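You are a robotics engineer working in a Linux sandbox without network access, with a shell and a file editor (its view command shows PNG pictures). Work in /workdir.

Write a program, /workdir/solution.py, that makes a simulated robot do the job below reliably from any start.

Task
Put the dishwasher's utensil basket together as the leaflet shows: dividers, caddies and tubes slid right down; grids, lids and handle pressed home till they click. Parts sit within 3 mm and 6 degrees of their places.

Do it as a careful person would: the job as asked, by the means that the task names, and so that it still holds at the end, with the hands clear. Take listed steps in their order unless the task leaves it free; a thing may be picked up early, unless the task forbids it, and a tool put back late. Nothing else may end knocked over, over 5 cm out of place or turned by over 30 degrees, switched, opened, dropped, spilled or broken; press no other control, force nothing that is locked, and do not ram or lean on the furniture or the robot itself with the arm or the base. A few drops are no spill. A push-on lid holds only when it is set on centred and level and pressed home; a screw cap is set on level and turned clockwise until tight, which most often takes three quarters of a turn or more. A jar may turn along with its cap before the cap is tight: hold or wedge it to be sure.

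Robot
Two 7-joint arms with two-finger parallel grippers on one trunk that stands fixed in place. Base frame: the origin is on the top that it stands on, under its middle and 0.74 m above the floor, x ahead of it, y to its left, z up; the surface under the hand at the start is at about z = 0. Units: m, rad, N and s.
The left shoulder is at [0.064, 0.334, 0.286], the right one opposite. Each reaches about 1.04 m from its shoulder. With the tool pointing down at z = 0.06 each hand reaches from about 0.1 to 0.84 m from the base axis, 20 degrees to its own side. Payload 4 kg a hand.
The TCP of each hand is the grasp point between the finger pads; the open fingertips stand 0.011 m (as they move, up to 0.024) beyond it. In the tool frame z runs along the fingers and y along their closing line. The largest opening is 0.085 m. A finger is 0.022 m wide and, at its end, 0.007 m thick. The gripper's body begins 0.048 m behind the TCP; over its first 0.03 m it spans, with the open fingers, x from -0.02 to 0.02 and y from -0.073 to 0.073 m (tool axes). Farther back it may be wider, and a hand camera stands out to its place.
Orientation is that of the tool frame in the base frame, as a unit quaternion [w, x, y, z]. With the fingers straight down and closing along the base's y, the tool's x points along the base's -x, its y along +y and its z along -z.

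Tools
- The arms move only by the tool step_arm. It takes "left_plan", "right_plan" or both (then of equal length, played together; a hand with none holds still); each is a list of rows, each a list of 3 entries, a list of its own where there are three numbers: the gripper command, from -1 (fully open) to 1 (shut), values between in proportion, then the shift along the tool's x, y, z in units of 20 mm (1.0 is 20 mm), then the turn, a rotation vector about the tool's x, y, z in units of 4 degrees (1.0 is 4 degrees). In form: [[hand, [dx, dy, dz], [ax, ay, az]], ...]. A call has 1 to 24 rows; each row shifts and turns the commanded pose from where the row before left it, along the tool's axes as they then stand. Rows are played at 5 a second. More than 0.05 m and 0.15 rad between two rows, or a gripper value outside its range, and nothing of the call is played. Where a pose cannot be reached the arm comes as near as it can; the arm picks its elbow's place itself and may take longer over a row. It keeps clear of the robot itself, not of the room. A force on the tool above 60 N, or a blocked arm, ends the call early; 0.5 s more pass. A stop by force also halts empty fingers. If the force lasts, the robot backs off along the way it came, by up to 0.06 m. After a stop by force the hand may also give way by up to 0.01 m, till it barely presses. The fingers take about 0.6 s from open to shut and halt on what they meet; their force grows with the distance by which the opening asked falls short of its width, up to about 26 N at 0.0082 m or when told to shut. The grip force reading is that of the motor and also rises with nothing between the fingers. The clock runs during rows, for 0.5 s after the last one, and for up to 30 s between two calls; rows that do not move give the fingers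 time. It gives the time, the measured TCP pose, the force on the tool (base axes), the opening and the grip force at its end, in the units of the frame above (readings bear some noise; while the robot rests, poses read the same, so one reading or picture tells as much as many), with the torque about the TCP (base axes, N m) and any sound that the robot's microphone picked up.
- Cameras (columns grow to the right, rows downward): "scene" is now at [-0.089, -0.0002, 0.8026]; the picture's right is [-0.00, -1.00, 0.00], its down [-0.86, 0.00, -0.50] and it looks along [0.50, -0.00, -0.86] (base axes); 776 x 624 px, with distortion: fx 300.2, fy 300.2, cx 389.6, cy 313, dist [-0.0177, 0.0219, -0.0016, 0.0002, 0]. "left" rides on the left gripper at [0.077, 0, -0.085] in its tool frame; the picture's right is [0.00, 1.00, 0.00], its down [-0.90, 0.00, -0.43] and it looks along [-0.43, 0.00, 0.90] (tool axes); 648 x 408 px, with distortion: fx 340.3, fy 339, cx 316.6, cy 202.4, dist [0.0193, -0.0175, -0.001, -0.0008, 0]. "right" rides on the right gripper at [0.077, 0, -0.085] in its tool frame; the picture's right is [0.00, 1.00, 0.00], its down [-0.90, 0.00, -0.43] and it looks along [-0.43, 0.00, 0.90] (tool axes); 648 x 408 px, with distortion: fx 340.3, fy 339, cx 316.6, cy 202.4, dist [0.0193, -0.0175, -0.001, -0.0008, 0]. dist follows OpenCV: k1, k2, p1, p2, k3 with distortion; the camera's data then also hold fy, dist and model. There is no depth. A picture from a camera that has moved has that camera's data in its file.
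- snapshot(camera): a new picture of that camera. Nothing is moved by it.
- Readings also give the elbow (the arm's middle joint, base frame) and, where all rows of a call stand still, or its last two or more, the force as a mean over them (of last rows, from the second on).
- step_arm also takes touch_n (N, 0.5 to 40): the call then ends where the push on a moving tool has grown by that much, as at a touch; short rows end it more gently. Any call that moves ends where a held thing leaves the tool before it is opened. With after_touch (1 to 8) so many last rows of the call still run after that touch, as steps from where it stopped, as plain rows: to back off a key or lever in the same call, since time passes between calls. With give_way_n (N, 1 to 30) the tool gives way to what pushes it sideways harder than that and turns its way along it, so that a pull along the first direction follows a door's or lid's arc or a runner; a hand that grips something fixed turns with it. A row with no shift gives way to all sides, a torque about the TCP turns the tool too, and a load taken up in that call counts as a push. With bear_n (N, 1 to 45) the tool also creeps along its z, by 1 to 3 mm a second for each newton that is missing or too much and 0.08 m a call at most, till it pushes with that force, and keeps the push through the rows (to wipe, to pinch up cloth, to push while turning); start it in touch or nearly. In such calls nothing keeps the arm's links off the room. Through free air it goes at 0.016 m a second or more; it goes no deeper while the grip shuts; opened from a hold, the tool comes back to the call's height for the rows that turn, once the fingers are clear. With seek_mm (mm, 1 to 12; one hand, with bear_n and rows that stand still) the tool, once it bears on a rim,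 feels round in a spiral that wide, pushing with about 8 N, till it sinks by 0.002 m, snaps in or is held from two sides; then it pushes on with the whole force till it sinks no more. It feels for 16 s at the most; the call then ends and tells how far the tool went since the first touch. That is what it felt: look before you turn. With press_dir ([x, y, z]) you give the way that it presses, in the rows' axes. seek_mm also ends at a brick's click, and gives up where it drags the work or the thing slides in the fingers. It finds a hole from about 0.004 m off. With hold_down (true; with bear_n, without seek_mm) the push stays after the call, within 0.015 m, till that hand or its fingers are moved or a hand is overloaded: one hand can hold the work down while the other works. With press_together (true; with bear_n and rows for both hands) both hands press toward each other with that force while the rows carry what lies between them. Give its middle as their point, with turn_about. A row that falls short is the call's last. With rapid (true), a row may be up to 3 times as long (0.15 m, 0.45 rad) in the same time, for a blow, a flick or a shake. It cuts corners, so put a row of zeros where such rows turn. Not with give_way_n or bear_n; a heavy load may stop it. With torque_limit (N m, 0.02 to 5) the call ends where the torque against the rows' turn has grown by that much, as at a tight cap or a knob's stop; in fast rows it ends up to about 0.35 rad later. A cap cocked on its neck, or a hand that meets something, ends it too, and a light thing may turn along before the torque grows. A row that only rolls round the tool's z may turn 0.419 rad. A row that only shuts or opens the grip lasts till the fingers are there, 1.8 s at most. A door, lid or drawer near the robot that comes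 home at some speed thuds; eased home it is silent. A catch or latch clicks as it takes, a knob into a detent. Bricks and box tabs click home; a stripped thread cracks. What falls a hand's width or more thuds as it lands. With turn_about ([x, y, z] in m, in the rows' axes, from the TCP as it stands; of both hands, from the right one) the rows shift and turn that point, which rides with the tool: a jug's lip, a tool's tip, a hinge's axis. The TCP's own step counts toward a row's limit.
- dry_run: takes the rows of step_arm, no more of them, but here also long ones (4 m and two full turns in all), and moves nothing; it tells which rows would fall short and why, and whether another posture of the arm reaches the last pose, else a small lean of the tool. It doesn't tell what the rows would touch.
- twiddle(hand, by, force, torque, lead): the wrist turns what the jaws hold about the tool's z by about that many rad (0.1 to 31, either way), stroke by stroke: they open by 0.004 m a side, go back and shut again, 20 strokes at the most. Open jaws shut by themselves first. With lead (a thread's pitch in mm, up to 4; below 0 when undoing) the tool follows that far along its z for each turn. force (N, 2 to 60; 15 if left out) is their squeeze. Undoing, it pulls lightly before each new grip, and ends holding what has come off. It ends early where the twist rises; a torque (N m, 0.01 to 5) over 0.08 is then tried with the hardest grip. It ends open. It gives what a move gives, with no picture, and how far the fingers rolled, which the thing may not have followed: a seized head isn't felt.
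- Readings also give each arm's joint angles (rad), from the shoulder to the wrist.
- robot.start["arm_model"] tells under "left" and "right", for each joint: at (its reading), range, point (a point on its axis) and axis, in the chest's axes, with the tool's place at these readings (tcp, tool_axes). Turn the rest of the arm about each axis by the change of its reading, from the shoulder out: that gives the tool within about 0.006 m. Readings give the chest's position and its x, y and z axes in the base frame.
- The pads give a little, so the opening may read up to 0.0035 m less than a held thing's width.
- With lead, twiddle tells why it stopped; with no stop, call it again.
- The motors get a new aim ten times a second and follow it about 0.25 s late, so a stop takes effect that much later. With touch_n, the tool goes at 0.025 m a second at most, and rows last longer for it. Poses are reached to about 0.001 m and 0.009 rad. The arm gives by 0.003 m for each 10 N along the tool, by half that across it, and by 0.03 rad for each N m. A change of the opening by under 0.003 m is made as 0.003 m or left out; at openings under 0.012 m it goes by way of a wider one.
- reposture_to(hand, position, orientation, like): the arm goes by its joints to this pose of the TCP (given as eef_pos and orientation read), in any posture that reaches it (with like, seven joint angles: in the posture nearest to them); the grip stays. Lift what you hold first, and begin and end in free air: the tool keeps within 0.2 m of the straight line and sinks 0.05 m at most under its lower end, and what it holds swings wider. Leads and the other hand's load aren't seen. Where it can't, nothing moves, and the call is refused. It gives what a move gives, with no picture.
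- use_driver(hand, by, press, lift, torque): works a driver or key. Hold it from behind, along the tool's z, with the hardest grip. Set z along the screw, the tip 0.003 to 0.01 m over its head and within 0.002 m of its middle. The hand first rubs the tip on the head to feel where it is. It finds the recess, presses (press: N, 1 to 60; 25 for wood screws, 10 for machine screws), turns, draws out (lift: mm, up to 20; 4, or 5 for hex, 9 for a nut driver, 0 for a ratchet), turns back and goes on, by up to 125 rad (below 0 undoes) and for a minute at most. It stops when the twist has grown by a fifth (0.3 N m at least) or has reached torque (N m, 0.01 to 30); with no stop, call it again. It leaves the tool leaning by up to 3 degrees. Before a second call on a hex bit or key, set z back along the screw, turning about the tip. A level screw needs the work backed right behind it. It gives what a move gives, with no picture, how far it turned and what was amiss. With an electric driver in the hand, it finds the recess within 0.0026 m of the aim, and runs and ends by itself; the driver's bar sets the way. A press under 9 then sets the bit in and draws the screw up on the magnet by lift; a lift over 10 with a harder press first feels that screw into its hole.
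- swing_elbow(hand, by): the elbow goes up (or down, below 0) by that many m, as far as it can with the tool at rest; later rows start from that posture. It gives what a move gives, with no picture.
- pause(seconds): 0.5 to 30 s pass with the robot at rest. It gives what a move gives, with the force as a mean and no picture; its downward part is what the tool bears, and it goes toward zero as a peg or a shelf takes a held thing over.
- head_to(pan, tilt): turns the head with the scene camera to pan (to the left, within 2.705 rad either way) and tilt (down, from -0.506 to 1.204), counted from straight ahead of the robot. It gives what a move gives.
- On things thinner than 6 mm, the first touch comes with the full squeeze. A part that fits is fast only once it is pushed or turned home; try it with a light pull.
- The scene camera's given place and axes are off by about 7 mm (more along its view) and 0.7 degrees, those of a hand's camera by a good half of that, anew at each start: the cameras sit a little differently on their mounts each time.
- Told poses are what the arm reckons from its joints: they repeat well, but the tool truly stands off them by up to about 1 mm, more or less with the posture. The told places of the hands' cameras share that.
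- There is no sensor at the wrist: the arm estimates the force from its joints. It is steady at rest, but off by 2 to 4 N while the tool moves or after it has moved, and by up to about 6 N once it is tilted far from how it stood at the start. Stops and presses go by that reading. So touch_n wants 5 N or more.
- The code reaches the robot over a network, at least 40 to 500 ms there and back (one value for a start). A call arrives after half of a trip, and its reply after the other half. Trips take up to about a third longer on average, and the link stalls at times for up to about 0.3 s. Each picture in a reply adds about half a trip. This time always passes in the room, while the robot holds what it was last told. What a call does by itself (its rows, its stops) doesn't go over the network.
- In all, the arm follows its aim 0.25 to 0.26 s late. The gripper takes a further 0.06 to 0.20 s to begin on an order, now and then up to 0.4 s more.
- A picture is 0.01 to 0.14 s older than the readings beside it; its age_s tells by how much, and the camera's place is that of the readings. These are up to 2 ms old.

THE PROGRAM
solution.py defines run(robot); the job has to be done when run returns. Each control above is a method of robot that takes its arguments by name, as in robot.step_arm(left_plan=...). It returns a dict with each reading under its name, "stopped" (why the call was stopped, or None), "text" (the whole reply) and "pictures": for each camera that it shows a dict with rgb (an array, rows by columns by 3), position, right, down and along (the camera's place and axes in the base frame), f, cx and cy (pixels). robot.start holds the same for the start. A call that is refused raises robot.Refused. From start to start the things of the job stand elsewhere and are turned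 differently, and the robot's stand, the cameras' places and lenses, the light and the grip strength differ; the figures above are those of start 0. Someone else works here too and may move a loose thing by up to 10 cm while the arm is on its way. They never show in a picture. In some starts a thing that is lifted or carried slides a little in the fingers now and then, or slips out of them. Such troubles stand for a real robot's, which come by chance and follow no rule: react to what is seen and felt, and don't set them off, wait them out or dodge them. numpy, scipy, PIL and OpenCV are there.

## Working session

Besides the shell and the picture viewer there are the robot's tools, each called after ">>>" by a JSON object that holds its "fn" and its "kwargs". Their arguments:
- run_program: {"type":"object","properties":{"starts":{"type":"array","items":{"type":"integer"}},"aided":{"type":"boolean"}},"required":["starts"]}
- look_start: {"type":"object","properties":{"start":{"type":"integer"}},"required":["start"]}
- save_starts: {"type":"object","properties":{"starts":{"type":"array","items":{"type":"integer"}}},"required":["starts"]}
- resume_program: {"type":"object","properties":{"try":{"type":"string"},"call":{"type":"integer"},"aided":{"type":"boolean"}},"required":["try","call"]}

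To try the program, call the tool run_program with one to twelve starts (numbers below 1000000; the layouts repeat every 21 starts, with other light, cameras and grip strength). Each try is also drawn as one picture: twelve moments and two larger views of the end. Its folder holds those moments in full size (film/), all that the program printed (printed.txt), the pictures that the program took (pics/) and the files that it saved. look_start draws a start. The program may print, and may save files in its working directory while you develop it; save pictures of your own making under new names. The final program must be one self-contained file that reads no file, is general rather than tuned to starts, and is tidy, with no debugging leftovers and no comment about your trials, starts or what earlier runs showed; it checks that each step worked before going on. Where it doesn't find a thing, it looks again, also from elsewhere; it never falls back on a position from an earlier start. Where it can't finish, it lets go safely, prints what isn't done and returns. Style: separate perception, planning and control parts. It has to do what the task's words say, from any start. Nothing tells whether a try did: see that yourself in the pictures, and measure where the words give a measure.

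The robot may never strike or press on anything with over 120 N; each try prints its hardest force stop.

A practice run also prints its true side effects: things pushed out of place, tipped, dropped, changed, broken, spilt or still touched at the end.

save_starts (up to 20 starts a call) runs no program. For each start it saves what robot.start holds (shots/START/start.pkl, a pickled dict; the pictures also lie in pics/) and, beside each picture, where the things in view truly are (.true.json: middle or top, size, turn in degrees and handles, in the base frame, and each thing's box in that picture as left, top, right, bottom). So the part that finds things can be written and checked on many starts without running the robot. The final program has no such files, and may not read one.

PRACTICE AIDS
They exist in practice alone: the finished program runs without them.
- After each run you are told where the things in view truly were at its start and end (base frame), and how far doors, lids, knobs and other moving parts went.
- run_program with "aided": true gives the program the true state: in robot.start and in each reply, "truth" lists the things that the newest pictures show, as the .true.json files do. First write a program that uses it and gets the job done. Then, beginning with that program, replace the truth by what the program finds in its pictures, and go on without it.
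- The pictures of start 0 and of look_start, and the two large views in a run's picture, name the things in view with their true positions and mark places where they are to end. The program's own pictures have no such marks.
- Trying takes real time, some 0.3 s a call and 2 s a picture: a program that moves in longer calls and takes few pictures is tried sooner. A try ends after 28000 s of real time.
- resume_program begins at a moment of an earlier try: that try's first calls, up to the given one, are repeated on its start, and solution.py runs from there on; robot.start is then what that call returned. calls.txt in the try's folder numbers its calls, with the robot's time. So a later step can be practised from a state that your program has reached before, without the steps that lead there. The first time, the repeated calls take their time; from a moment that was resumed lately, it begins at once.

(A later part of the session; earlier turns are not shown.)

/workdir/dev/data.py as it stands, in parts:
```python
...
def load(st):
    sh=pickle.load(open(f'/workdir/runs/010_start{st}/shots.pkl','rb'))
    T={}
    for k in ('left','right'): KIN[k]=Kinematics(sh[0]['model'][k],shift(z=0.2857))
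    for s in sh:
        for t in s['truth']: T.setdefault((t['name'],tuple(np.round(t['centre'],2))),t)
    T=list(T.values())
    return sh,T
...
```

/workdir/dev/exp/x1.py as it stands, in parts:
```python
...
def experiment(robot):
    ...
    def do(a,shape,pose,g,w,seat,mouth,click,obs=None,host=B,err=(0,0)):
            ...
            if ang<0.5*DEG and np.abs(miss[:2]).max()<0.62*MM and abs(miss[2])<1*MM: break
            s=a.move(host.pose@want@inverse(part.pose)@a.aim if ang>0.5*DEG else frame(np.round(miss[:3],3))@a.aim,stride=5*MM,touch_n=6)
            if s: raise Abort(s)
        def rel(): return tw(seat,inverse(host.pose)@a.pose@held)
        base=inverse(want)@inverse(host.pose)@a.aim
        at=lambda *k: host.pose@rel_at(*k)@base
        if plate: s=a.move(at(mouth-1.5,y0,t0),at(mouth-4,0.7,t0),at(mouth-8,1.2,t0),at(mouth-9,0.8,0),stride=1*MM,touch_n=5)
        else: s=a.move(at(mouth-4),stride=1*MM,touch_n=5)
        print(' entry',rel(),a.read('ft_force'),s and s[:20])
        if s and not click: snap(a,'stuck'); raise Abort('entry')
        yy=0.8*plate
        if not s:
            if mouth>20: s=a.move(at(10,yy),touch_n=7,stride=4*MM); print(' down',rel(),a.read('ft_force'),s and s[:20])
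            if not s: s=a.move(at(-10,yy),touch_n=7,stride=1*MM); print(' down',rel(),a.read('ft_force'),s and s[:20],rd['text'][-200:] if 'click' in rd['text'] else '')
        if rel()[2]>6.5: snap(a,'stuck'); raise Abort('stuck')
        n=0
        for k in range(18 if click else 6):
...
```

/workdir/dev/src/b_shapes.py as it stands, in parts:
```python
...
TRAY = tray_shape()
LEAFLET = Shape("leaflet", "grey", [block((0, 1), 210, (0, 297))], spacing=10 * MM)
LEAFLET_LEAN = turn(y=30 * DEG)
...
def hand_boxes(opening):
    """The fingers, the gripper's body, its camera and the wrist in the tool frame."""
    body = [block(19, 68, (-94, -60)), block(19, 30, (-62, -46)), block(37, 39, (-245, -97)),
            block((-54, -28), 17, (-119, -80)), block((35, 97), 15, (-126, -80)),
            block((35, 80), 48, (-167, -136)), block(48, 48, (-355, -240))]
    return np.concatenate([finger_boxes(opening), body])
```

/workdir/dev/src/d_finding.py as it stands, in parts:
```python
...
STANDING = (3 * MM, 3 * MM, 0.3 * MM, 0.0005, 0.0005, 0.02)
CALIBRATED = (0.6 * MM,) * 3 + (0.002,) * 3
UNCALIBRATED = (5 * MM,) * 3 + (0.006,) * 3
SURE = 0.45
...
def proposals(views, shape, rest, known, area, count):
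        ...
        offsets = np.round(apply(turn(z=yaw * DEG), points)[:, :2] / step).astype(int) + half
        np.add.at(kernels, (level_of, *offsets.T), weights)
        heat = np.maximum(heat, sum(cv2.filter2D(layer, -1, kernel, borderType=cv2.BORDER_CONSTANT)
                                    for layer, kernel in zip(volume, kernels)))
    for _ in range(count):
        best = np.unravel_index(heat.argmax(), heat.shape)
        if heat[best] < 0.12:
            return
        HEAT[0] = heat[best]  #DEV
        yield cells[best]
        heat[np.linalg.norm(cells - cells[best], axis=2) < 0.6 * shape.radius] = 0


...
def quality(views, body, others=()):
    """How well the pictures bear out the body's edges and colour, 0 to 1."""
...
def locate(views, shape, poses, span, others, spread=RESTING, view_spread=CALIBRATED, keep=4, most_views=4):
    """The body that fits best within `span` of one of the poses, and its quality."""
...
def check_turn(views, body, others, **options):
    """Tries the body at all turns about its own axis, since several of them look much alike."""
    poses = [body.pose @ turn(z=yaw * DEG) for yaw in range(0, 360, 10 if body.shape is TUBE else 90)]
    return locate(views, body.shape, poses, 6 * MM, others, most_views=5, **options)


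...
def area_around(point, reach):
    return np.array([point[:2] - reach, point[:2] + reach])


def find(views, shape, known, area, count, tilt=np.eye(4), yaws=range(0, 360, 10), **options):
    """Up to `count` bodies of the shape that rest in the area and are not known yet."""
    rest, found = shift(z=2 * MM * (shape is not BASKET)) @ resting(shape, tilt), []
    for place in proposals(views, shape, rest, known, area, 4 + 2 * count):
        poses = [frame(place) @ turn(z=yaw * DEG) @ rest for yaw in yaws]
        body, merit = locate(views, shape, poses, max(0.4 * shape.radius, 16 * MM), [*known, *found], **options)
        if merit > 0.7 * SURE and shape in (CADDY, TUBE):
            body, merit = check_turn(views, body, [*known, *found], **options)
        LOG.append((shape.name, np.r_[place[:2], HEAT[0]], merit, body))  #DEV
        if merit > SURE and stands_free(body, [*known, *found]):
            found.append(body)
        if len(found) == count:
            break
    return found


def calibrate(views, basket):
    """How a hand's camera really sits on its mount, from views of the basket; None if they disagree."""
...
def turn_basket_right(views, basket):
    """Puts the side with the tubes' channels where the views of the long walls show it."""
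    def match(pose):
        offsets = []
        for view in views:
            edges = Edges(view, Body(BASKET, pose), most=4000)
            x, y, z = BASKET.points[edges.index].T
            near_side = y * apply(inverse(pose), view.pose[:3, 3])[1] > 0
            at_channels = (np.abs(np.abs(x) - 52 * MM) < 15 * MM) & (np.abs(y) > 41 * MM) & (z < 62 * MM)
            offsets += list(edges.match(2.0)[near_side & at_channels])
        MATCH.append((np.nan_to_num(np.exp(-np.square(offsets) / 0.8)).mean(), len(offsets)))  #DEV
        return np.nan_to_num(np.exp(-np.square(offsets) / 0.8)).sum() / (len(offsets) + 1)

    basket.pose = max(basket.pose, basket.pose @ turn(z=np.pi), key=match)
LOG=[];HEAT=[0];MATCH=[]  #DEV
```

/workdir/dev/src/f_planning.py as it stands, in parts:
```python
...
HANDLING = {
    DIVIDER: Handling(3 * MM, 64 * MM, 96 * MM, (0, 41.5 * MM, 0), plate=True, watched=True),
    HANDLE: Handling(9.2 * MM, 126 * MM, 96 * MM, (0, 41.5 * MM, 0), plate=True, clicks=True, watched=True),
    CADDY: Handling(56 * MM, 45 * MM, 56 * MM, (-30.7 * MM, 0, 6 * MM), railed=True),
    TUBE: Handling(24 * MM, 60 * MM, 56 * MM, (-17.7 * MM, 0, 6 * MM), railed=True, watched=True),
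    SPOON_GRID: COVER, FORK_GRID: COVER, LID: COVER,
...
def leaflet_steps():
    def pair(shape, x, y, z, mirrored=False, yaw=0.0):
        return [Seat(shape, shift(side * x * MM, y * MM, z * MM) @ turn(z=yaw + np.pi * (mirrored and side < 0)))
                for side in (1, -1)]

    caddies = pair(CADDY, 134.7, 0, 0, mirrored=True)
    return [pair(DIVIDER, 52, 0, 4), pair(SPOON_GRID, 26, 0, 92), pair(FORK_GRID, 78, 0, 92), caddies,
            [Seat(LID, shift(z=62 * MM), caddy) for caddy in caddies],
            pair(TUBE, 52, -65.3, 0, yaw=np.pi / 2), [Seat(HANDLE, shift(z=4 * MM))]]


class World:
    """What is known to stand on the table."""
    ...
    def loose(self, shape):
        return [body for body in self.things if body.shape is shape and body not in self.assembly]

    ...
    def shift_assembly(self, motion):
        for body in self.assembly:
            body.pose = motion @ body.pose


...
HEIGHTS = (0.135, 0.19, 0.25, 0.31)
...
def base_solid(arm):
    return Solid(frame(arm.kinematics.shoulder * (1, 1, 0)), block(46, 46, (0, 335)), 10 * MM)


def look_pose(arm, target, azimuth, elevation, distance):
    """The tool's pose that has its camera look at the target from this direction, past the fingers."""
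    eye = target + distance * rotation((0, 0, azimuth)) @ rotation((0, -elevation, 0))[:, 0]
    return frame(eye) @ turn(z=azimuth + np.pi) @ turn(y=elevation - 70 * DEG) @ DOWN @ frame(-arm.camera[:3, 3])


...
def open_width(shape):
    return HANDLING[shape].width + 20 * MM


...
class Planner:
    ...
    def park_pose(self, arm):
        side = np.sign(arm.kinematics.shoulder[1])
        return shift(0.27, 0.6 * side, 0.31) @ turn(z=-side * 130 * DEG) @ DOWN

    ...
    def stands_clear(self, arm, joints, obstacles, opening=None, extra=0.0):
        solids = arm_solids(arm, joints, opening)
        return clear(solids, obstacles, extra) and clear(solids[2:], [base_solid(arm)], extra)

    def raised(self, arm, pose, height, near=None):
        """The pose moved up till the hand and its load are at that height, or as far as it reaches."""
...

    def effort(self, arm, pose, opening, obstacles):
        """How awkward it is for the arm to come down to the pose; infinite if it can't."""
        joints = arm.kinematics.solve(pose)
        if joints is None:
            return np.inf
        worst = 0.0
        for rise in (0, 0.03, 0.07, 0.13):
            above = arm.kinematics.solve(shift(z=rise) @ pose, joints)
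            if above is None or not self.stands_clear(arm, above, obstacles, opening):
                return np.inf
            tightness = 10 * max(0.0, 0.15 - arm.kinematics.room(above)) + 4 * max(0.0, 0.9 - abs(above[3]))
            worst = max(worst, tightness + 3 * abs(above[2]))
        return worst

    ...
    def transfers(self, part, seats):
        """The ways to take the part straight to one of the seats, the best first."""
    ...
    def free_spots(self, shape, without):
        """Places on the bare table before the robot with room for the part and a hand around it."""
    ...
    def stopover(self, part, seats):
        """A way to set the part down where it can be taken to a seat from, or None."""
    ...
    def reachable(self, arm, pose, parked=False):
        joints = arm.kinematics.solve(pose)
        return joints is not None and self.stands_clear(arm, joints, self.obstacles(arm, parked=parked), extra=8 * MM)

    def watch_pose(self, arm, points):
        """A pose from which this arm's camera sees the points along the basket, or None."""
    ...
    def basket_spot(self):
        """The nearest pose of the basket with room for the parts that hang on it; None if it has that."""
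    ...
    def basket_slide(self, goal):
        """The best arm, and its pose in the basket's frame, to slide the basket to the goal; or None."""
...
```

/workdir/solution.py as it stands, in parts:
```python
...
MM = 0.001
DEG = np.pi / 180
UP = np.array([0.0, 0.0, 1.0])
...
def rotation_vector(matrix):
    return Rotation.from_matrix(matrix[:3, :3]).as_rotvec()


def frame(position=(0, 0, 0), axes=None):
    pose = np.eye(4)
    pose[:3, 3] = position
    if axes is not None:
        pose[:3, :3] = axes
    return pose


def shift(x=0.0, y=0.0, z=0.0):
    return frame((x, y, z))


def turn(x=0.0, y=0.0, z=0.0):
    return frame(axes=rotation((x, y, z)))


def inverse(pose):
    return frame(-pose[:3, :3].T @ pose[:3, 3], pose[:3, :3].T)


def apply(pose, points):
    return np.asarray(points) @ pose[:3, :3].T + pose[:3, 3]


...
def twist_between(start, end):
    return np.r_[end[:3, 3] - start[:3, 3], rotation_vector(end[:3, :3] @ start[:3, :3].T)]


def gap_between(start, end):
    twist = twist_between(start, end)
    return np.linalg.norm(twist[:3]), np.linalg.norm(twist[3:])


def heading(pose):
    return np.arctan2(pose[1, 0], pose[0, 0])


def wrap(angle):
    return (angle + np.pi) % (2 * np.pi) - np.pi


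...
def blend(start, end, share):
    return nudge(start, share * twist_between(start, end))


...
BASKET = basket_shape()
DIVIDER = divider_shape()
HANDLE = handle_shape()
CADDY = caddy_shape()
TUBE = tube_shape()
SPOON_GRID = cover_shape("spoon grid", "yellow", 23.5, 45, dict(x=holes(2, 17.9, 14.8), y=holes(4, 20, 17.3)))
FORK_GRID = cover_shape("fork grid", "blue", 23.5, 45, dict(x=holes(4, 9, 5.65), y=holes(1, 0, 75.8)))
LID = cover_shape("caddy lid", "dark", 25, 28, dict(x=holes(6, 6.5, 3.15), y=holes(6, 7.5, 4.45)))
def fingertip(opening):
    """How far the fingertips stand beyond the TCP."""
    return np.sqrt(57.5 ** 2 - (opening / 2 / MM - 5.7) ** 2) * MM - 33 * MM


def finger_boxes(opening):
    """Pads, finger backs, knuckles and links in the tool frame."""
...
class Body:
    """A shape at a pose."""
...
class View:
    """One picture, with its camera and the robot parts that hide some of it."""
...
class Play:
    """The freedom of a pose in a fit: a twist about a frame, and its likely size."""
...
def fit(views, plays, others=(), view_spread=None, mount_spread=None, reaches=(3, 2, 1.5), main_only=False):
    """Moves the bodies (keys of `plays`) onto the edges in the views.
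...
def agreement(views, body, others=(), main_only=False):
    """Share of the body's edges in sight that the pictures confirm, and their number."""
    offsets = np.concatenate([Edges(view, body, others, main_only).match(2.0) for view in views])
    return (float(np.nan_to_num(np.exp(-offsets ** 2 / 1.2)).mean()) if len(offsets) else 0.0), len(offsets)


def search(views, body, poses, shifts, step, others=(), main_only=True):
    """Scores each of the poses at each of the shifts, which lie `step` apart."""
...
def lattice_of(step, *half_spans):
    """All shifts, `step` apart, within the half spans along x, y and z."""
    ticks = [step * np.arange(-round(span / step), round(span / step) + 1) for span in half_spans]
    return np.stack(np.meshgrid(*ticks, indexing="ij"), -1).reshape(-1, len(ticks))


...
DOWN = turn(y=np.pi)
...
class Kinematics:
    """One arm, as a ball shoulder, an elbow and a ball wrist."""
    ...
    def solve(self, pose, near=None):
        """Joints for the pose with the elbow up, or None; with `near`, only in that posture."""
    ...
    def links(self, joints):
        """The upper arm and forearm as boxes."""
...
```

```bash
cd /workdir/dev; sed -i 's/pair(TUBE, 52, -65.3, 0, yaw=np.pi \/ 2)/pair(TUBE, 52, -65.3, 0, yaw=-np.pi \/ 2)/' src/f_planning.py
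cat > src/g_arm.py <<'E'
from f_planning import *  #DEV


# ======================================================================
# Control: one arm
# ======================================================================

WIDEST = 85 * MM
TOUCH = 8.0


class Trouble(Exception):
    """A step didn't work; the job looks again and tries anew."""


class Slipped(Trouble):
    """The part has left the fingers."""


class Arm:
    def __init__(self, robot, readings, name):
        self.robot, self.readings, self.name = robot, readings, name
        chest = frame(readings["chest position"], np.transpose(readings["chest axes"]))
        self.kinematics = Kinematics(readings["arm_model"][name], chest)
        self.load, self.held = None, None       # the body in the fingers, and its pose in the tool frame
        self.command, self.clicked = -1.0, False
        self.mount, self.camera = np.eye(4), np.eye(4)
        told = self.picture().told
        self.aim, self.camera = self.pose, inverse(self.pose) @ told

    def read(self, key):
        return np.array(self.readings[f"{self.name}_{key}"])

    @property
    def pose(self):
        return frame(self.read("eef_pos"), Rotation.from_quat(np.roll(self.read("orientation"), -1)).as_matrix())

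    @property
    def joints(self):
        return self.read("joint angles")

    @property
    def opening(self):
        return float(self.read("opening"))

    def call(self, control, **arguments):
        """Runs one of the robot's controls; tells why it stopped short, or None."""
        reply = getattr(self.robot, control)(**arguments)
        self.readings.update(reply)
        self.clicked |= any(sound in str(reply.get("heard")) for sound in ("snap", "click"))
        note_reply(self, control, arguments, reply)  #LOG
        if reply["stopped"]:
            self.aim = self.pose
        if self.load and self.opening < 0.4 * HANDLING[self.load.shape].width:
            raise Slipped(f"the {self.load.shape.name} slipped out of the {self.name} hand")
        return reply["stopped"]

    def play(self, rows, **options):
        return self.call("step_arm", **{f"{self.name}_plan": rows}, **options)

    def move(self, *goals, stride=25 * MM, **options):
        """Goes straight from goal to goal; tells why it stopped short, or None."""
        poses = [self.aim]
        for goal in goals:
            start = poses[-1]
            distance, angle = gap_between(start, goal)
            count = int(max(distance, angle * 0.2) / stride - 1e-6) + 1
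            poses += [blend(start, goal, (k + 1) / count) for k in range(count)]
        steps = [inverse(before) @ after for before, after in zip(poses, poses[1:])]
        rows = [[self.command, (step[:3, 3] / 0.02).tolist(), (rotation_vector(step) / (4 * DEG)).tolist()]
                for step in steps]
        for first in range(0, len(rows), 24):
            self.aim = poses[min(first + 24, len(rows))]
            stopped = self.play(rows[first:first + 24], **options)
            if stopped:
                return stopped
        return None

    def feel(self, *goals, stride=5 * MM, touch=TOUCH):
        """Like move, but slowly and only up to a touch."""
        return self.move(*goals, stride=stride, touch_n=touch)

    def rise(self, height, **options):
        return self.move(shift(z=height) @ self.aim, **options)

    def swing(self, goal, joints):
        """Goes by the joints to the goal; tells why it stopped short, or None."""
        orientation = np.roll(Rotation.from_matrix(goal[:3, :3]).as_quat(), 1)
        start, self.aim = self.aim, goal
        try:
            return self.call("reposture_to", hand=self.name, position=goal[:3, 3].tolist(),
                             orientation=orientation.tolist(), like=joints.tolist())
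        except self.robot.Refused as refusal:
            note("refused", refusal)  #LOG
            self.aim = start
            return str(refusal)

    def grip(self, opening):
        self.command = float(np.clip(1 - 2 * opening / WIDEST, -1, 1))
        self.play([[self.command, [0, 0, 0], [0, 0, 0]]] * 3)

    def release(self, opening):
        self.load = None
        self.grip(opening)

    def press(self, limit=32.0):
        """Pushes down, from a touch, till a click or that force; then eases off again."""
        start, depth = self.aim, 0.0
        while not self.clicked and abs(self.read("ft_force")[2]) < limit and depth < 24 * MM:
            depth += 2 * MM
            self.rise(-2 * MM, stride=1 * MM)
        self.move(shift(z=2 * MM) @ start, stride=4 * MM)

    def picture(self):
        self.call("pause", seconds=0.5)
        reply = self.robot.snapshot(camera=self.name)
        view = View(reply["pictures"][self.name], self.mount)
        view.tool = view.told @ inverse(self.camera)
        note_picture(self, reply, view)  #LOG
        return view


# ======================================================================
# Control: getting about and looking
# ======================================================================

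class Pilot:
    def __init__(self, planner):
        self.planner = planner

    def travel(self, arm, goal):
        """Takes the hand up, across and down to the goal."""
        planner = self.planner
        distance, angle = gap_between(arm.aim, goal)
        if distance < 0.05 and angle < 0.25 and planner.goes_straight(arm, goal):
            self.feel_to(arm, goal)
            return
        above = self.swing_over(arm, goal)
        if above is None:
            self.swing_over(arm, planner.halfway(arm, goal))
            above = self.swing_over(arm, goal)
        if above is None:
            raise Trouble(f"the {arm.name} arm finds no way to its goal")
        self.feel_to(arm, goal)

    def swing_over(self, arm, goal):
        for height in HEIGHTS:
            lifted = self.planner.raised(arm, arm.aim, height, arm.joints)
            if lifted is not arm.aim:
                arm.move(lifted)
            above = self.planner.raised(arm, goal, height)
            joints = self.planner.swing(arm, above)
            if joints is not None and not arm.swing(above, joints):
                return above
        return None

    @staticmethod
    def feel_to(arm, goal):
        for _ in range(2):
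            if np.allclose(arm.aim, goal) or not arm.feel(goal, touch=10.0):
                break
        distance, angle = gap_between(arm.pose, goal)
        if distance > 5 * MM or angle > 3 * DEG:
            arm.rise(20 * MM)
            raise Trouble(f"the {arm.name} hand was held up on its way")

    def park(self, arm):
        pose = self.planner.park_pose(arm)
        if gap_between(arm.aim, pose)[0] > 0.01:
            self.travel(arm, pose)

    def picture(self, arm):
        """A picture from where the hand is, with the robot's own parts marked as hiding."""
        view, other = arm.picture(), self.planner.other(arm)
        view.blinds = [(view.tool, finger_boxes(arm.opening)), (other.pose, hand_boxes(other.opening))]
        for each in self.planner.arms:
            base = base_solid(each)
            view.blinds += [*each.kinematics.links(each.joints), (base.pose, base.boxes)]
        return view

    def picture_from(self, arm, pose):
        self.travel(arm, pose)
        return self.picture(arm)
E
python3 - <<'E'
p='/workdir/dev/src/f_planning.py'; s=open(p).read()
s=s.replace('''    def effort(self''','''    def goes_straight(self, arm, goal):
        obstacles = self.obstacles(arm)
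        postures = [arm.kinematics.solve(blend(arm.aim, goal, share), arm.joints) for share in (0.25, 0.5, 0.75, 1)]
        return all(joints is not None and self.stands_clear(arm, joints, obstacles) for joints in postures)

    def halfway(self, arm, goal):
        """A pose in the open before the arm, turned like the goal."""
        return frame(arm.kinematics.shoulder * (0, 0.8, 0) + (0.38, 0, 0.28), goal[:3, :3])

    def effort(self''')
open(p,'w').write(s)
p='/workdir/dev/src/d_finding.py'; s=open(p).read()
s=s.replace('''LOG=[];HEAT=[0];MATCH=[]  #DEV
''','''

def see_in_hand(views, part, held, others):
    """Finds how the part lies between the pads, where it may have slid or turned; tells the quality."""
    tool = views[0].tool
    part.pose = tool @ held
    poses = [tool @ turn(y=angle * DEG) @ held for angle in range(-16, 17, 2)]
    shifts = lattice_of(1.5 * MM, 12 * MM, 0, 12 * MM) @ tool[:3, :3].T
    scores = sum(search(views, part, poses, shifts, 1.5 * MM, others, main_only) for main_only in (True, False))
    best_pose, best_shift = np.unravel_index(scores.argmax(), scores.shape)
    results = []
    for pose in (part.pose, frame(shifts[best_shift]) @ poses[best_pose]):
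        trial = Body(part.shape, pose)
        rest = [other for other in others if other is not part]
        fit(views, {trial: Play(tool, in_hand_spread(part))}, rest, reaches=(3, 3, 2))
        results.append((quality(views, trial, rest), agreement(views, trial, rest, True)[0], trial.pose))
    merit, _, part.pose = max(results, key=lambda result: result[0] + result[1])
    return merit


def in_hand_spread(part):
    return 3 * MM, 0.6 * MM, 3 * MM, 0.005, 0.05, 0.05 if part.shape is TUBE else 0.007
LOG=[];HEAT=[0];MATCH=[]  #DEV
''')
s=s.replace("[0]  #DEV","[0]  #LOG").replace("heat[best]  #DEV","heat[best]  #LOG").replace("merit, body))  #DEV","merit, body))  #LOG").replace("len(offsets)))  #DEV","len(offsets)))  #LOG").replace("MATCH=[]  #DEV","MATCH=[]  #LOG")
open(p,'w').write(s)
E
cat > src/h_job.py <<'E'
from g_arm import *  #DEV


# ======================================================================
# Control: finding out where things are
# ======================================================================

WORK_AREA = np.array([[0.0, -0.62], [0.6, 0.8]])
SURVEY = {"left": ((0.62, -90), (0.40, -90), (0.18, -90), (0.36, 90)),
          "right": ((-0.46, 90), (-0.24, 90), (-0.02, 90), (-0.15, -90))}


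class Scout:
    def __init__(self, world, planner, pilot):
        self.world, self.planner, self.pilot = world, planner, pilot

    def sweep(self, x=0.34):
        """Pictures of the whole table, by hand."""
        views = {}
        for arm in self.planner.arms:
            self.pilot.park(self.planner.other(arm))
            poses = [shift(x, y, 0.32) @ turn(z=yaw * DEG) @ DOWN for y, yaw in SURVEY[arm.name]]
            views[arm] = [self.pilot.picture_from(arm, pose) for pose in poses if self.planner.reachable(arm, pose)]
        return views

    def first_look(self):
        for x in (0.34, 0.42, 0.28):
            views = self.sweep(x)
            found = find(sum(views.values(), []), BASKET, [], WORK_AREA, 1, spread=STANDING, view_spread=UNCALIBRATED)
            if found:
                break
        else:
            raise Trouble("the basket is nowhere to be seen")
        self.world.basket, self.world.things = found[0], found
        close = [view for arm in self.planner.arms[::-1] for view in self.calibrate_camera(arm, views[arm])]
        turn_basket_right([view for view in close if view.from_side], self.world.basket)
        note("basket", MATCH)  #LOG
        self.take_stock(sum(views.values(), close))
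        self.planner.unknown = []

    def calibrate_camera(self, arm, earlier):
        """Finds the error of the camera's mount from views of the basket, and gives those views."""
        self.pilot.park(self.planner.other(arm))
        basket = self.world.basket
        front = heading(basket.pose) + np.pi / 2 * np.sign(np.sin(heading(basket.pose)))
        for farther in (0, 0.03, 0.06):
            poses = [(look_pose(arm, basket.middle, front + turned * DEG, elevation * DEG, distance + farther), turned)
                     for turned, elevation, distance in ((0, 48, 0.33), (90, 58, 0.3), (180, 82, 0.27), (270, 58, 0.3))]
            poses = [(pose, turned) for pose, turned in poses if self.planner.reachable(arm, pose)]
            poses.sort(key=lambda item: arm.kinematics.solve(item[0])[6])
            views = [self.pilot.picture_from(arm, pose) for pose, _ in poses]
            for view, (_, turned) in zip(views, poses):
                view.from_side = turned == 0
            mount = calibrate(views, basket) if len(views) > 2 else None
            note("mount", arm.name, len(views), mount is not None and tw(np.eye(4), mount))  #LOG
            if mount is not None:
                arm.mount = mount
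                for view in earlier:
                    view.pose = view.told @ mount
                return views
        raise Trouble(f"the {arm.name} camera doesn't make out the basket")

    def missing(self, shape):
        wanted = {LEAFLET: 1, TRAY: 2}.get(shape) or sum(seat.shape is shape for seat in self.world.seats)
        return wanted - sum(body.shape is shape for body in self.world.things)

    def take_stock(self, views, area=WORK_AREA):
        """Adds the things that these views show and that are not known yet."""
        things = self.world.things
        if self.missing(LEAFLET):
            things += find(views, LEAFLET, things, area + ((0.3, 0), (0.2, 0)), 1, LEAFLET_LEAN, range(-40, 41, 5))
        for shape in (CADDY, TUBE, SPOON_GRID, FORK_GRID, TRAY, LID, DIVIDER, HANDLE):
            trays = self.world.loose(TRAY) if shape in (DIVIDER, HANDLE) else []
            for where in [*(area_around(tray.middle, 0.16) for tray in trays), area]:
                if self.missing(shape):
                    things += find(views, shape, things, where, self.missing(shape))
        note_world(self.world)  #LOG

    def views_of(self, point, count=2, distance=0.3):
        """Pictures of a place from several sides, by the hand that is best placed."""
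        arms = sorted(self.planner.arms, key=lambda arm: abs(np.linalg.norm((point - arm.kinematics.shoulder)[:2]) - 0.4))
        for arm in [arm for arm in arms if not arm.load and not self.planner.other(arm).load]:
            poses = [look_pose(arm, point, azimuth * DEG, 65 * DEG, distance) for azimuth in (0, 135, 270, 45, 180, 315, 90, 225)]
            poses = [pose for pose in poses if self.planner.reachable(arm, pose, parked=True)][:count]
            if poses:
                self.pilot.park(self.planner.other(arm))
                arm.grip(WIDEST)
                return [self.pilot.picture_from(arm, pose) for pose in poses]
        return []

    def look_for(self, shape, near=None):
        """Looks around the place where a part was lost, then over the whole table."""
        if near is not None:
            self.take_stock(self.views_of(near * (1, 1, 0), 3, 0.36), area_around(near, 0.2))
        for x in (0.34, 0.42):
            if not self.world.loose(shape):
                self.take_stock(sum(self.sweep(x).values(), []))

    def follow_basket(self):
        """Finds the basket again when it isn't where it was."""
        world = self.world
        views = self.views_of(world.basket.middle, 3, 0.34)
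        poses = [world.basket.pose @ turn(z=yaw * DEG) for yaw in range(-45, 46, 5)]
        others = [body for body in world.things if body not in world.assembly]
        body, merit = locate(views, BASKET, poses, 0.11, others, spread=STANDING)
        note("follow basket", merit, tw(world.basket.pose, body.pose))  #LOG
        if merit > 0.8 * SURE:
            world.shift_assembly(body.pose @ inverse(world.basket.pose))


# ======================================================================
# Control: handling the parts
# ======================================================================

class BasketMoved(Trouble):
    pass


class Fitter:
    def __init__(self, world, planner, pilot):
        self.world, self.planner, self.pilot = world, planner, pilot

    def pick(self, way):
        """Takes hold of the part where a last look shows it."""
        arm, part, shape = way.arm, way.part, way.part.shape
        self.pilot.park(self.planner.other(arm))
        part.pose = part.pose @ way.flip
        clearance = shift(z=shape.bounds[1, 2] - HANDLING[shape].depth + 30 * MM)
        arm.grip(open_width(shape))
        views = []
        for _ in range(3):
            views.append(self.pilot.picture_from(arm, clearance @ part.pose @ way.grip))
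            distance, angle = self.see_part(views, part)
            if distance > 12 * MM or angle > 12 * DEG:
                raise Trouble(f"the {shape.name} isn't as it was")
            if distance < 2.5 * MM and angle < 3 * DEG:
                break
        goal = part.pose @ way.grip
        arm.feel(clearance @ goal, goal)
        if gap_between(arm.pose, goal)[0] > 4 * MM:
            arm.rise(clearance[2, 3])
            raise Trouble(f"the fingers met something beside the {shape.name}")
        arm.grip(0)
        note("gripped", arm.opening, tw(goal, arm.pose))  #LOG
        if abs(arm.opening - HANDLING[shape].width) > max(0.6 * min(HANDLING[shape].width, 6 * MM), 0):
            arm.grip(open_width(shape))
            arm.rise(clearance[2, 3])
            raise Trouble(f"the fingers didn't close on the {shape.name}")
        arm.load, arm.held = part, inverse(way.grip)
        arm.rise(20 * MM, stride=7 * MM)

    def see_part(self, views, part):
        """Updates a loose part's pose and tells by how much; forgets the part if it is gone."""
        others = [body for body in self.world.things if body is not part]
        poses = [part.pose @ turn(z=yaw * DEG) for yaw in range(-12, 13, 4)]
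        body, merit = locate(views, part.shape, poses, 12 * MM, others)
        if HANDLING[part.shape].railed and merit > 0.7 * SURE:
            body, merit = check_turn(views, body, others)
        note("see", part.shape.name, round(merit, 2), tw(part.pose, body.pose), off_truth(body))  #LOG
        if merit < SURE + 0.1:
            self.world.things.remove(part)
            raise Gone(part)
        change = gap_between(part.pose, body.pose)
        part.pose = body.pose
        return change

    def look_at_work(self, arm, seat, watcher):
        """Sees the held part and its host in the same pictures."""
        world, part, host = self.world, arm.load, self.world.host(seat)
        views = [self.pilot.picture(each) for each in (arm, watcher) if each]
        tool = views[0].tool
        merit = see_in_hand(views, part, arm.held, world.things)
        hosts = [host] if seat.on else [host, *(s.part for s in world.seats if s.part and s.shape in (SPOON_GRID, FORK_GRID))]
        before, host_play = [body.pose for body in hosts], Play(host.pose, STANDING)
        fit(views, {part: Play(tool, in_hand_spread(part)), **{body: host_play for body in hosts}}, world.things,
            [(0.4 * MM,) * 3 + (0.002,) * 3, (0.8 * MM,) * 3 + (0.003,) * 3][:len(views)], reaches=(3, 3, 2, 1.5))
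        host_share = agreement(views, host, world.things)[0]
        note("work", np.round([merit, host_share], 2), "held", tw(arm.held, inverse(tool) @ part.pose), "host", tw(before[0], host.pose))  #LOG
        if not seat.on:
            for body, pose in zip(hosts, before):
                body.pose = pose
            world.shift_assembly(host_play.motion())
        if merit < 0.8 * SURE:
            raise Trouble(f"the {part.shape.name} isn't seen in the hand")
        arm.held = inverse(tool) @ part.pose
        if host_share < SURE:
            raise BasketMoved("the basket isn't where it was")

    def line_up(self, arm, seat, wanted, watcher):
        """Brings the held part to the wanted pose, which is given in its host's frame."""
        part, handling = arm.load, HANDLING[arm.load.shape]
        key, host = frame(handling.key), self.world.host(seat)
        for _ in range(6):
            self.look_at_work(arm, seat, watcher)
            miss = twist_between(part.pose @ key, host.pose @ wanted @ key)
            note("  miss", tw(wanted @ key, inverse(host.pose) @ part.pose @ key))  #LOG
            turned = np.abs(miss[3:]).max() > (0.6 if handling.plate else 1.2) * DEG
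            if not turned and np.abs(miss[:2]).max() < 0.62 * MM and abs(miss[2]) < 1.2 * MM:
                break
            arm.feel(host.pose @ wanted @ inverse(part.pose) @ arm.aim if turned else frame(miss[:3].round(3)) @ arm.aim)

    def put_in(self, way):
        """Lines the held part up with its seat, slides it down and presses it home; gives the watching arm."""
        arm, seat, handling = way.arm, way.seat, HANDLING[way.part.shape]
        host, key, mouth = self.world.host(seat), frame(handling.key), handling.mouth

        def place(height, along=0.0, tilt=0.0, out=0.0):
            return shift(z=height) @ way.goal @ key @ shift(out, along) @ turn(x=-tilt) @ inverse(key)

        corner_first = (-1.3 * MM, 4 * DEG) if handling.plate else (0.0, 0.0)
        ready = place(mouth + 5 * MM, *corner_first)
        high = place(HEIGHTS[0] - (host.pose @ way.goal)[2, 3], *corner_first)
        self.pilot.travel(arm, host.pose @ high @ inverse(arm.held))
        watcher = None
        for attempt in range(5):
            self.look_at_work(arm, seat, None)
            aside = place(0, out=4 * MM * handling.railed) @ inverse(place(0))
            arm.feel(*(host.pose @ aside @ pose @ inverse(arm.held) for pose in (high, ready)[attempt > 0:]))
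            if not watcher and (handling.watched or attempt > 1):
                watcher = self.post_watcher(arm, host.pose @ ready @ key)
            self.line_up(arm, seat, ready, watcher)
            base = inverse(host.pose @ ready) @ arm.aim
            if handling.plate:
                entry = [place(mouth - 1.5 * MM, *corner_first), place(mouth - 4 * MM, 0.7 * MM, 4 * DEG),
                         place(mouth - 8 * MM, 1.2 * MM, 4 * DEG), place(mouth - 9 * MM, 0.8 * MM)]
            else:
                entry = [place(mouth - 5 * MM)]
            lined_up, arm.clicked = arm.aim, False
            stopped = arm.feel(*(host.pose @ pose @ base for pose in entry), stride=1 * MM)
            note("  entry", stopped and stopped[:30], tw(way.goal, inverse(host.pose) @ arm.pose @ arm.held))  #LOG
            if not stopped and self.slide_down(arm, host.pose @ way.goal, mouth):
                if handling.clicks:
                    arm.press()
                    note("  pressed", arm.clicked)  #LOG
                return watcher
            arm.move(shift(z=(lined_up - arm.aim)[2, 3] + 4 * MM) @ arm.aim, stride=5 * MM)
        raise Trouble(f"the {way.part.shape.name} doesn't go in")

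    def post_watcher(self, arm, key_pose):
        watcher = self.planner.other(arm)
        pose = self.planner.watch_pose(watcher, apply(key_pose, lattice_of(8 * MM, 8 * MM, 8 * MM, 8 * MM)))
        if pose is None:
            return None
        watcher.grip(WIDEST)
        self.pilot.travel(watcher, pose)
        return watcher

    @staticmethod
    def slide_down(arm, seat_pose, mouth):
        """Lowers the part till it stands on something; tells whether it has gone in."""
        def height():
            return (arm.pose @ arm.held @ frame(HANDLING[arm.load.shape].key) - seat_pose)[2, 3] - HANDLING[arm.load.shape].key[2]

        for _ in range(3):
            if height() < 12 * MM or not arm.feel(shift(z=8 * MM - height()) @ arm.aim, stride=4 * MM):
                arm.feel(shift(z=-10 * MM - height()) @ arm.aim, stride=1 * MM)
            note("  down", round(height() / MM, 1), arm.read("ft_force"))  #LOG
            if height() < 3.5 * MM:
                return True
            if height() > mouth - 15 * MM:
                return False
        return True

    def let_go(self, arm):
        """Opens the fingers and lifts them off the part."""
        part, handling = arm.load, HANDLING[arm.load.shape]
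        part.pose = arm.pose @ arm.held
        arm.release(handling.width + 10 * MM)
        arm.rise(part.shape.bounds[1, 2] - handling.depth + 35 * MM, stride=12 * MM)

    def set_down(self, arm, goal):
        """Stands the held part on the table."""
        view = self.pilot.picture_from(arm, shift(z=30 * MM) @ goal @ inverse(arm.held))
        if see_in_hand([view], arm.load, arm.held, self.world.things) > 0.8 * SURE:
            arm.held = inverse(view.tool) @ arm.load.pose
        arm.feel(*(shift(z=height) @ goal @ inverse(arm.held) for height in (20 * MM, -8 * MM)), stride=2 * MM)
        arm.rise(2 * MM)
        self.let_go(arm)

    def offset_from_seat(self, way, cameras):
        """How far the part stands from its seat (a twist in the seat's frame), or None if it isn't seen there."""
        world, part, host = self.world, way.part, self.world.host(way.seat)
        views = [self.pilot.picture(arm) for arm in cameras]
        before, others = host.pose, [body for body in world.things if body is not part]
        part.pose = host.pose @ way.goal
        shifts = lattice_of(1.5 * MM, 3 * MM, 3 * MM, 7.5 * MM) + UP * 6 * MM
        part.pose = frame(shifts[search(views, part, [part.pose], shifts, 1.5 * MM, others)[0].argmax()]) @ part.pose
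        fit(views, {part: Play(frame(part.middle), (2 * MM,) * 3 + (0.02,) * 3), host: Play(host.pose, STANDING)},
            others, [CALIBRATED] * len(views), reaches=(3, 3, 2, 1.5))
        merit, relative = quality(views, part, others), inverse(host.pose) @ part.pose
        host.pose, part.pose = before, before @ relative
        middle = frame(part.shape.middle)
        offset = twist_between(middle, inverse(way.goal) @ relative @ middle)
        note("  seat", round(merit, 2), np.round(np.r_[offset[:3] / MM, offset[3:] / DEG], 1), off_truth(part))  #LOG
        return offset if merit > 0.8 * SURE else None

    def press_on(self, way):
        """Presses on the top of a part with the shut fingers."""
        arm, shape = way.arm, way.part.shape
        start = arm.aim
        top = apply(way.part.pose, (-23.5 * MM * (shape is CADDY), 0, shape.bounds[1, 2]))
        touching = frame(top, start[:3, :3]) @ shift(z=-fingertip(0))
        arm.grip(0)
        arm.clicked = False
        arm.feel(shift(z=15 * MM) @ touching, shift(z=-15 * MM) @ touching, stride=2 * MM)
        arm.press(32.0 if HANDLING[shape].clicks else 15.0)
        arm.move(start)

    def mount(self, way):
        """Takes a part to its seat and makes sure that it is home."""
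        arm, handling = way.arm, HANDLING[way.part.shape]
        self.pick(way)
        cameras = [arm, *filter(None, [self.put_in(way)])]
        self.let_go(arm)
        for presses_left in (2, 1, 0):
            offset = self.offset_from_seat(way, cameras)
            if offset is None:
                self.world.things.remove(way.part)
                raise Gone(way.part)
            if np.linalg.norm(offset[:2]) > 3 * MM or np.linalg.norm(offset[3:]) > 6 * DEG:
                break
            if offset[2] < 2 * MM and (arm.clicked or not handling.clicks or not presses_left):
                way.seat.part = way.part
                if handling.clicks:
                    way.part.pose = self.world.host(way.seat).pose @ way.goal
                return
            if presses_left:
                self.press_on(way)
        raise Trouble(f"the {way.part.shape.name} doesn't sit right")

    def slide_basket(self, goal):
        world, way = self.world, self.planner.basket_slide(goal)
        if way is None:
            raise Trouble("no hand can take hold of the basket")
        arm, grip = way
        note("slide basket", arm.name, tw(world.basket.pose, goal))  #LOG
        self.pilot.park(self.planner.other(arm))
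        arm.grip(24 * MM)
        self.see_basket([self.pilot.picture_from(arm, shift(z=55 * MM) @ world.basket.pose @ grip)])
        if arm.feel(shift(z=40 * MM) @ world.basket.pose @ grip, world.basket.pose @ grip):
            arm.rise(55 * MM)
            raise Trouble("the fingers met the basket")
        arm.grip(0)
        start = arm.pose
        arm.feel(goal @ grip, touch=12.0)
        motion = arm.pose @ inverse(start) @ world.basket.pose
        arm.grip(20 * MM)
        world.shift_assembly(frame(motion[:3, 3] * (1, 1, 0)) @ turn(z=heading(motion)) @ inverse(world.basket.pose))
        arm.rise(55 * MM, stride=12 * MM)
        self.see_basket([self.pilot.picture(arm)])

    def see_basket(self, views):
        world = self.world
        poses = [world.basket.pose @ turn(z=yaw * DEG) for yaw in range(-6, 7, 2)]
        others = [body for body in world.things if body is not world.basket]
        body, merit = locate(views, BASKET, poses, 10 * MM, others, spread=STANDING)
        note("see basket", round(merit, 2), tw(world.basket.pose, body.pose), off_truth(body))  #LOG
        if merit < SURE:
            raise BasketMoved("the basket isn't where it was")
        world.shift_assembly(body.pose @ inverse(world.basket.pose))


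class Gone(Trouble):
    def __init__(self, part):
        super().__init__(f"the {part.shape.name} isn't where it was")
        self.place = part.middle


# ======================================================================
# The job
# ======================================================================

class Job:
    def __init__(self, robot):
        readings = dict(robot.start)
        self.arms = [Arm(robot, readings, name) for name in ("left", "right")]
        self.world = World()
        self.planner = Planner(self.world, self.arms)
        self.pilot = Pilot(self.planner)
        self.scout = Scout(self.world, self.planner, self.pilot)
        self.fitter = Fitter(self.world, self.planner, self.pilot)

    def run(self):
        try:
            self.scout.first_look()
            for step in self.world.steps:
                self.do_step(step)
        except Trouble as trouble:
            print("Stopped:", trouble)
        self.finish()

    def do_step(self, step):
        shape, lost_at = step[0].shape, None
        for _ in range(10):
            seats = [seat for seat in step if not seat.part]
            if not seats:
                return
            try:
                self.empty_hands()
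                if lost_at is not None or not self.world.loose(shape):
                    near, lost_at = lost_at, None
                    self.scout.look_for(shape, near)
                self.make_room()
                self.fill_one(seats)
            except Trouble as trouble:
                note("TROUBLE", trouble)  #LOG
                if isinstance(trouble, Slipped):
                    arm = next(arm for arm in self.arms if arm.load)
                    lost_at = apply(arm.pose @ arm.held, arm.load.shape.middle)
                    self.world.things.remove(arm.load)
                    arm.release(WIDEST)
                elif isinstance(trouble, Gone):
                    lost_at = trouble.place
                elif isinstance(trouble, BasketMoved):
                    self.empty_hands()
                    self.scout.follow_basket()
        if not all(seat.part for seat in step):
            raise Trouble(f"a {shape.name} could not be put in")

    def make_room(self):
        goal = self.planner.basket_spot()
        if goal is not None:
            self.fitter.slide_basket(goal)

    def fill_one(self, seats):
        parts = self.world.loose(seats[0].shape)
        if not parts:
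            raise Trouble(f"no {seats[0].shape.name} is to be seen")
        ways = [way for part in parts for way in self.planner.transfers(part, seats)[:1]]
        if ways:
            way = min(ways, key=lambda way: way.cost)
            note_way(way)  #LOG
            self.fitter.mount(way)
            return
        way = None if HANDLING[parts[0].shape].plate else self.planner.stopover(parts[0], seats)
        if way is None:
            raise Trouble(f"the {parts[0].shape.name} is out of reach")
        note_way(way)  #LOG
        self.fitter.pick(way)
        self.fitter.set_down(way.arm, way.goal)

    def empty_hands(self):
        """Stands whatever is still held on a free spot."""
        for arm in self.arms:
            if arm.load:
                self.pilot.park(self.planner.other(arm))
                spot = next(self.planner.free_spots(arm.load.shape, []))
                self.fitter.set_down(arm, frame(spot) @ turn(z=heading(arm.pose @ arm.held)))

    def finish(self):
        for tidy in (self.empty_hands, *(lambda arm=arm: self.pilot.park(arm) for arm in self.arms)):
            try:
                tidy()
            except Trouble as trouble:
                print("While clearing the hands:", trouble)
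        left = [seat.shape.name for seat in self.world.seats if not seat.part]
        print("Not done: " + ", ".join(left) if left else "The basket is put together.")


def run(robot):
    Job(robot).run()
E
cat > exp/log.py <<'E'
import pickle, time, traceback
SH = []; TRUTH = {}; STATE = dict(t=0.0, calls=0)
LOGF = None
NAMES = {'divider': 'basket divider', 'handle': 'basket handle', 'caddy lid': 'caddy lid', 'tube': 'chopstick tube', 'fork grid': 'fork grid', 'spoon grid': 'spoon grid', 'caddy': 'side caddy', 'basket': 'utensil basket'}
def tw(a, b):
    t = twist_between(a, b); return np.round(np.r_[t[:3] / MM, t[3:] / DEG], 1)
def note(*a):
    global LOGF
    if LOGF is None: LOGF = open('log.txt', 'w')
    print(f"{STATE['t']:6.1f} c{STATE['calls']} p{len(SH) - 1}", *a, file=LOGF, flush=True)
def note_reply(arm, control, arguments, reply):
    STATE['t'] = reply.get('time_s', STATE['t']); STATE['calls'] += 1
    if reply.get('heard'): note('   heard', reply['heard'])
    s = reply['stopped']
    if s and not s.startswith('touch'): note('   stopped', control, s[:160], arm.read('ft_force'))
    elif not s and hasattr(arm, 'aim'):
        d, a = gap_between(arm.aim, arm.pose)
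        if (d > 3 * MM or a > 1.5 * DEG) and abs(arm.read('ft_force')[2]) < 6: note('   short', arm.name, control, tw(arm.aim, arm.pose), np.round(arm.joints, 2), reply['text'][:0])
def note_picture(arm, reply, view):
    STATE['calls'] += 1
    d = dict(reply['pictures'][arm.name]); d['rgb'] = cv2.imencode('.png', d['rgb'])[1]
    d.update(cam=arm.name, truth=reply.get('truth'), tool=view.tool, opening=arm.opening, mount=arm.mount, held=arm.held if arm.load else None, load=arm.load and arm.load.shape.name,
             joints={k: arm.readings[k + '_joint angles'] for k in ('left', 'right')}, openings={k: arm.readings[k + '_opening'] for k in ('left', 'right')},
             world=[(b.shape.name, b.pose) for b in STATE['job'].world.things] if 'job' in STATE else [], t=STATE['t'])
    SH.append(d)
    if reply.get('truth'): STATE['truth'] = reply['truth']
def off_truth(body):
    c = [t for t in STATE.get('truth', []) if t['name'] == NAMES.get(body.shape.name)]
    if not c: return ''
    t = min(c, key=lambda t: np.linalg.norm(t['centre'] - body.middle))
    y = wrap(heading(body.pose) - t['yaw'] * DEG) / DEG
    if body.shape not in (BASKET, CADDY, TUBE): y = (y + 90) % 180 - 90
    return f"truth{np.round(np.r_[(body.middle - t['centre']) / MM, y], 1).tolist()} tilt {t['tilt']}"
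def note_world(world):
    note('world', ' '.join(f"{b.shape.name}({b.middle[0]/MM:.0f},{b.middle[1]/MM:.0f},{b.middle[2]/MM:.0f}|{heading(b.pose)/DEG:.0f})" for b in world.things))
def note_way(way):
    note('==', way.part.shape.name, way.arm.name, 'from', np.round(way.part.middle, 3), 'to', np.round(way.goal[:3, 3], 3), round(heading(way.goal) / DEG), 'seat' if way.seat else 'STOPOVER', 'lean', round(np.degrees(np.arccos(min(1, -way.grip[2, 2])))), 'cost', round(way.cost, 1))
def run(robot):
    np.set_printoptions(suppress=True, linewidth=200)
    t0 = time.process_time()
    try:
        STATE['job'] = Job(robot); STATE['job'].run()
    except Exception:
        note(traceback.format_exc()); print(traceback.format_exc()[-400:])
    finally:
        note('cpu', round(time.process_time() - t0))
        pickle.dump(dict(shots=SH, model=robot.start['arm_model']), open('shots.pkl', 'wb'))
E
cat > build.py <<'E'
"""build.py [extra files]: concatenates src/*.py into solution.py; with extras the #LOG lines are kept"""
import sys,glob,re
files=sorted(glob.glob('/workdir/dev/src/*.py'))+sys.argv[1:]
drop=('#DEV',) if sys.argv[1:] else ('#DEV','#LOG')
parts=[''.join(l for l in open(f) if not l.rstrip().endswith(drop)).strip('\n') for f in files]
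open('/workdir/solution.py','w').write('\n\n\n'.join(parts)+'\n')
print(sum(p.count('\n') for p in parts),'lines')
E
python3 build.py exp/log.py; cd ..; python3 -c "import solution"; head -5 runs/009_start0/calls.txt; grep -m3 -o "None [a-zA-Z].\{0,40\}\|\] [a-zA-Z].\{0,60\}" runs/009_start0/printed.txt
```

```text
1975 lines
1 4.3 s reposture_to
2 8.9 s reposture_to
3 14.2 s reposture_to
4 16.2 s step_arm
5 18.1 s step_arm
] host [-0.6 -0.1  0.  -0.   0.   0. ] miss [-0.5  0.4 16.9  0.
] host [ 0.2 -0.2  0.1 -0.   0.   0. ] miss [-0.4  0.6 -0.1  0.
] host [ 0.   0.   0.1 -0.   0.  -0. ] miss [ 0.1 -0.3  0.1  0.
```

```bash
cd /workdir; wc -l dev/src/*.py | tail -9; grep -m2 " down" runs/009_start0/printed.txt; grep -m4 "down.*[a-z]\{4\}.*[a-z]\{4\}" runs/009_start0/printed.txt | cut -c1-200
```

```text
  115 dev/src/a_geometry.py
  223 dev/src/b_shapes.py
  320 dev/src/c_vision.py
  238 dev/src/d_finding.py
   74 dev/src/e_kinematics.py
  344 dev/src/f_planning.py
  183 dev/src/g_arm.py
  461 dev/src/h_job.py
 1958 total
 down [-0.6  1.4 10.4 -0.   0.1  0.2] [-0.9 -0.1  0.2] None
 down [-0.3  1.7  0.  -0.   0.1  0.2] [-0.4  0.   1.4] stopped in row 16 (l 
```

>>> {"fn": "run_program", "kwargs": {"starts": [1], "aided": true}}

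```text
start 1: the program ran to its end; ended at 1039 s after 500 calls; force stops 0; side effects: none; picture: runs/011_start1/film.png
truly, at the start (base frame, m): utensil basket middle [0.448, 0.058, 0.05], turned -92.0 degrees; basket divider middle [0.4, 0.475, 0.052], turned -90.0 degrees; side caddy middle [0.277, 0.484, 0.039], turned -168.0 degrees; chopstick tube middle [0.456, -0.19, 0.044], turned -180.0 degrees; basket divider middle [0.4, 0.4, 0.052], turned -90.0 degrees; side caddy middle [0.246, 0.329, 0.039], turned 176.0 degrees; chopstick tube middle [0.456, -0.27, 0.044], turned -180.0 degrees; caddy lid middle [0.36, -0.23, 0.017], turned -90.0 degrees; fork grid middle [0.245, -0.152, 0.017], turned -90.0 degrees; spoon grid middle [0.148, -0.248, 0.013], turned 175.0 degrees; caddy lid middle [0.36, -0.308, 0.017], turned -90.0 degrees; fork grid middle [0.245, -0.308, 0.017], turned -90.0 degrees; spoon grid middle [0.37, -0.152, 0.017], turned -90.0 degrees; basket handle middle [0.4, 0.324, 0.082], turned -90.0 degrees; utensil basket leaflet middle [0.626, 0.105, 0.133], turned -87.0 degrees; grid tray middle [0.34, -0.23, 0.006], turned -90.0 degrees
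truly, at the end (base frame, m): utensil basket middle [0.447, 0.06, 0.05], turned -93.0 degrees; basket divider middle [0.454, 0.112, 0.052], turned 87.0 degrees; side caddy middle [0.445, -0.072, 0.035], turned -93.0 degrees; chopstick tube middle [0.456, -0.19, 0.044], turned -180.0 degrees; basket divider middle [0.449, 0.007, 0.052], turned -93.0 degrees; side caddy middle [0.3, 0.026, 0.035], turned 88.0 degrees; chopstick tube middle [0.456, -0.27, 0.044], turned -180.0 degrees; caddy lid middle [0.36, -0.23, 0.017], turned -90.0 degrees; fork grid middle [0.447, -0.018, 0.105], turned -93.0 degrees; spoon grid middle [0.452, 0.085, 0.105], turned 87.0 degrees; caddy lid middle [0.36, -0.308, 0.017], turned -90.0 degrees; fork grid middle [0.454, 0.137, 0.105], turned 87.0 degrees; spoon grid middle [0.45, 0.034, 0.105], turned -93.0 degrees; basket handle middle [0.4, 0.326, 0.082], turned -90.0 degrees; checked napkin middle [0.13, -0.569, 0.017], its own corners [[0.077, -0.566, 0.025], [0.139, -0.657, 0.003], [0.106, -0.611, 0.032], [0.07, -0.458, 0.003]], 19% lying open; divider tray middle [0.34, 0.401, 0.012], turned -90.0 degrees
Stopped: the left arm finds no way to its goal
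Not done: caddy, caddy lid, caddy lid, tube, tube, handle
```

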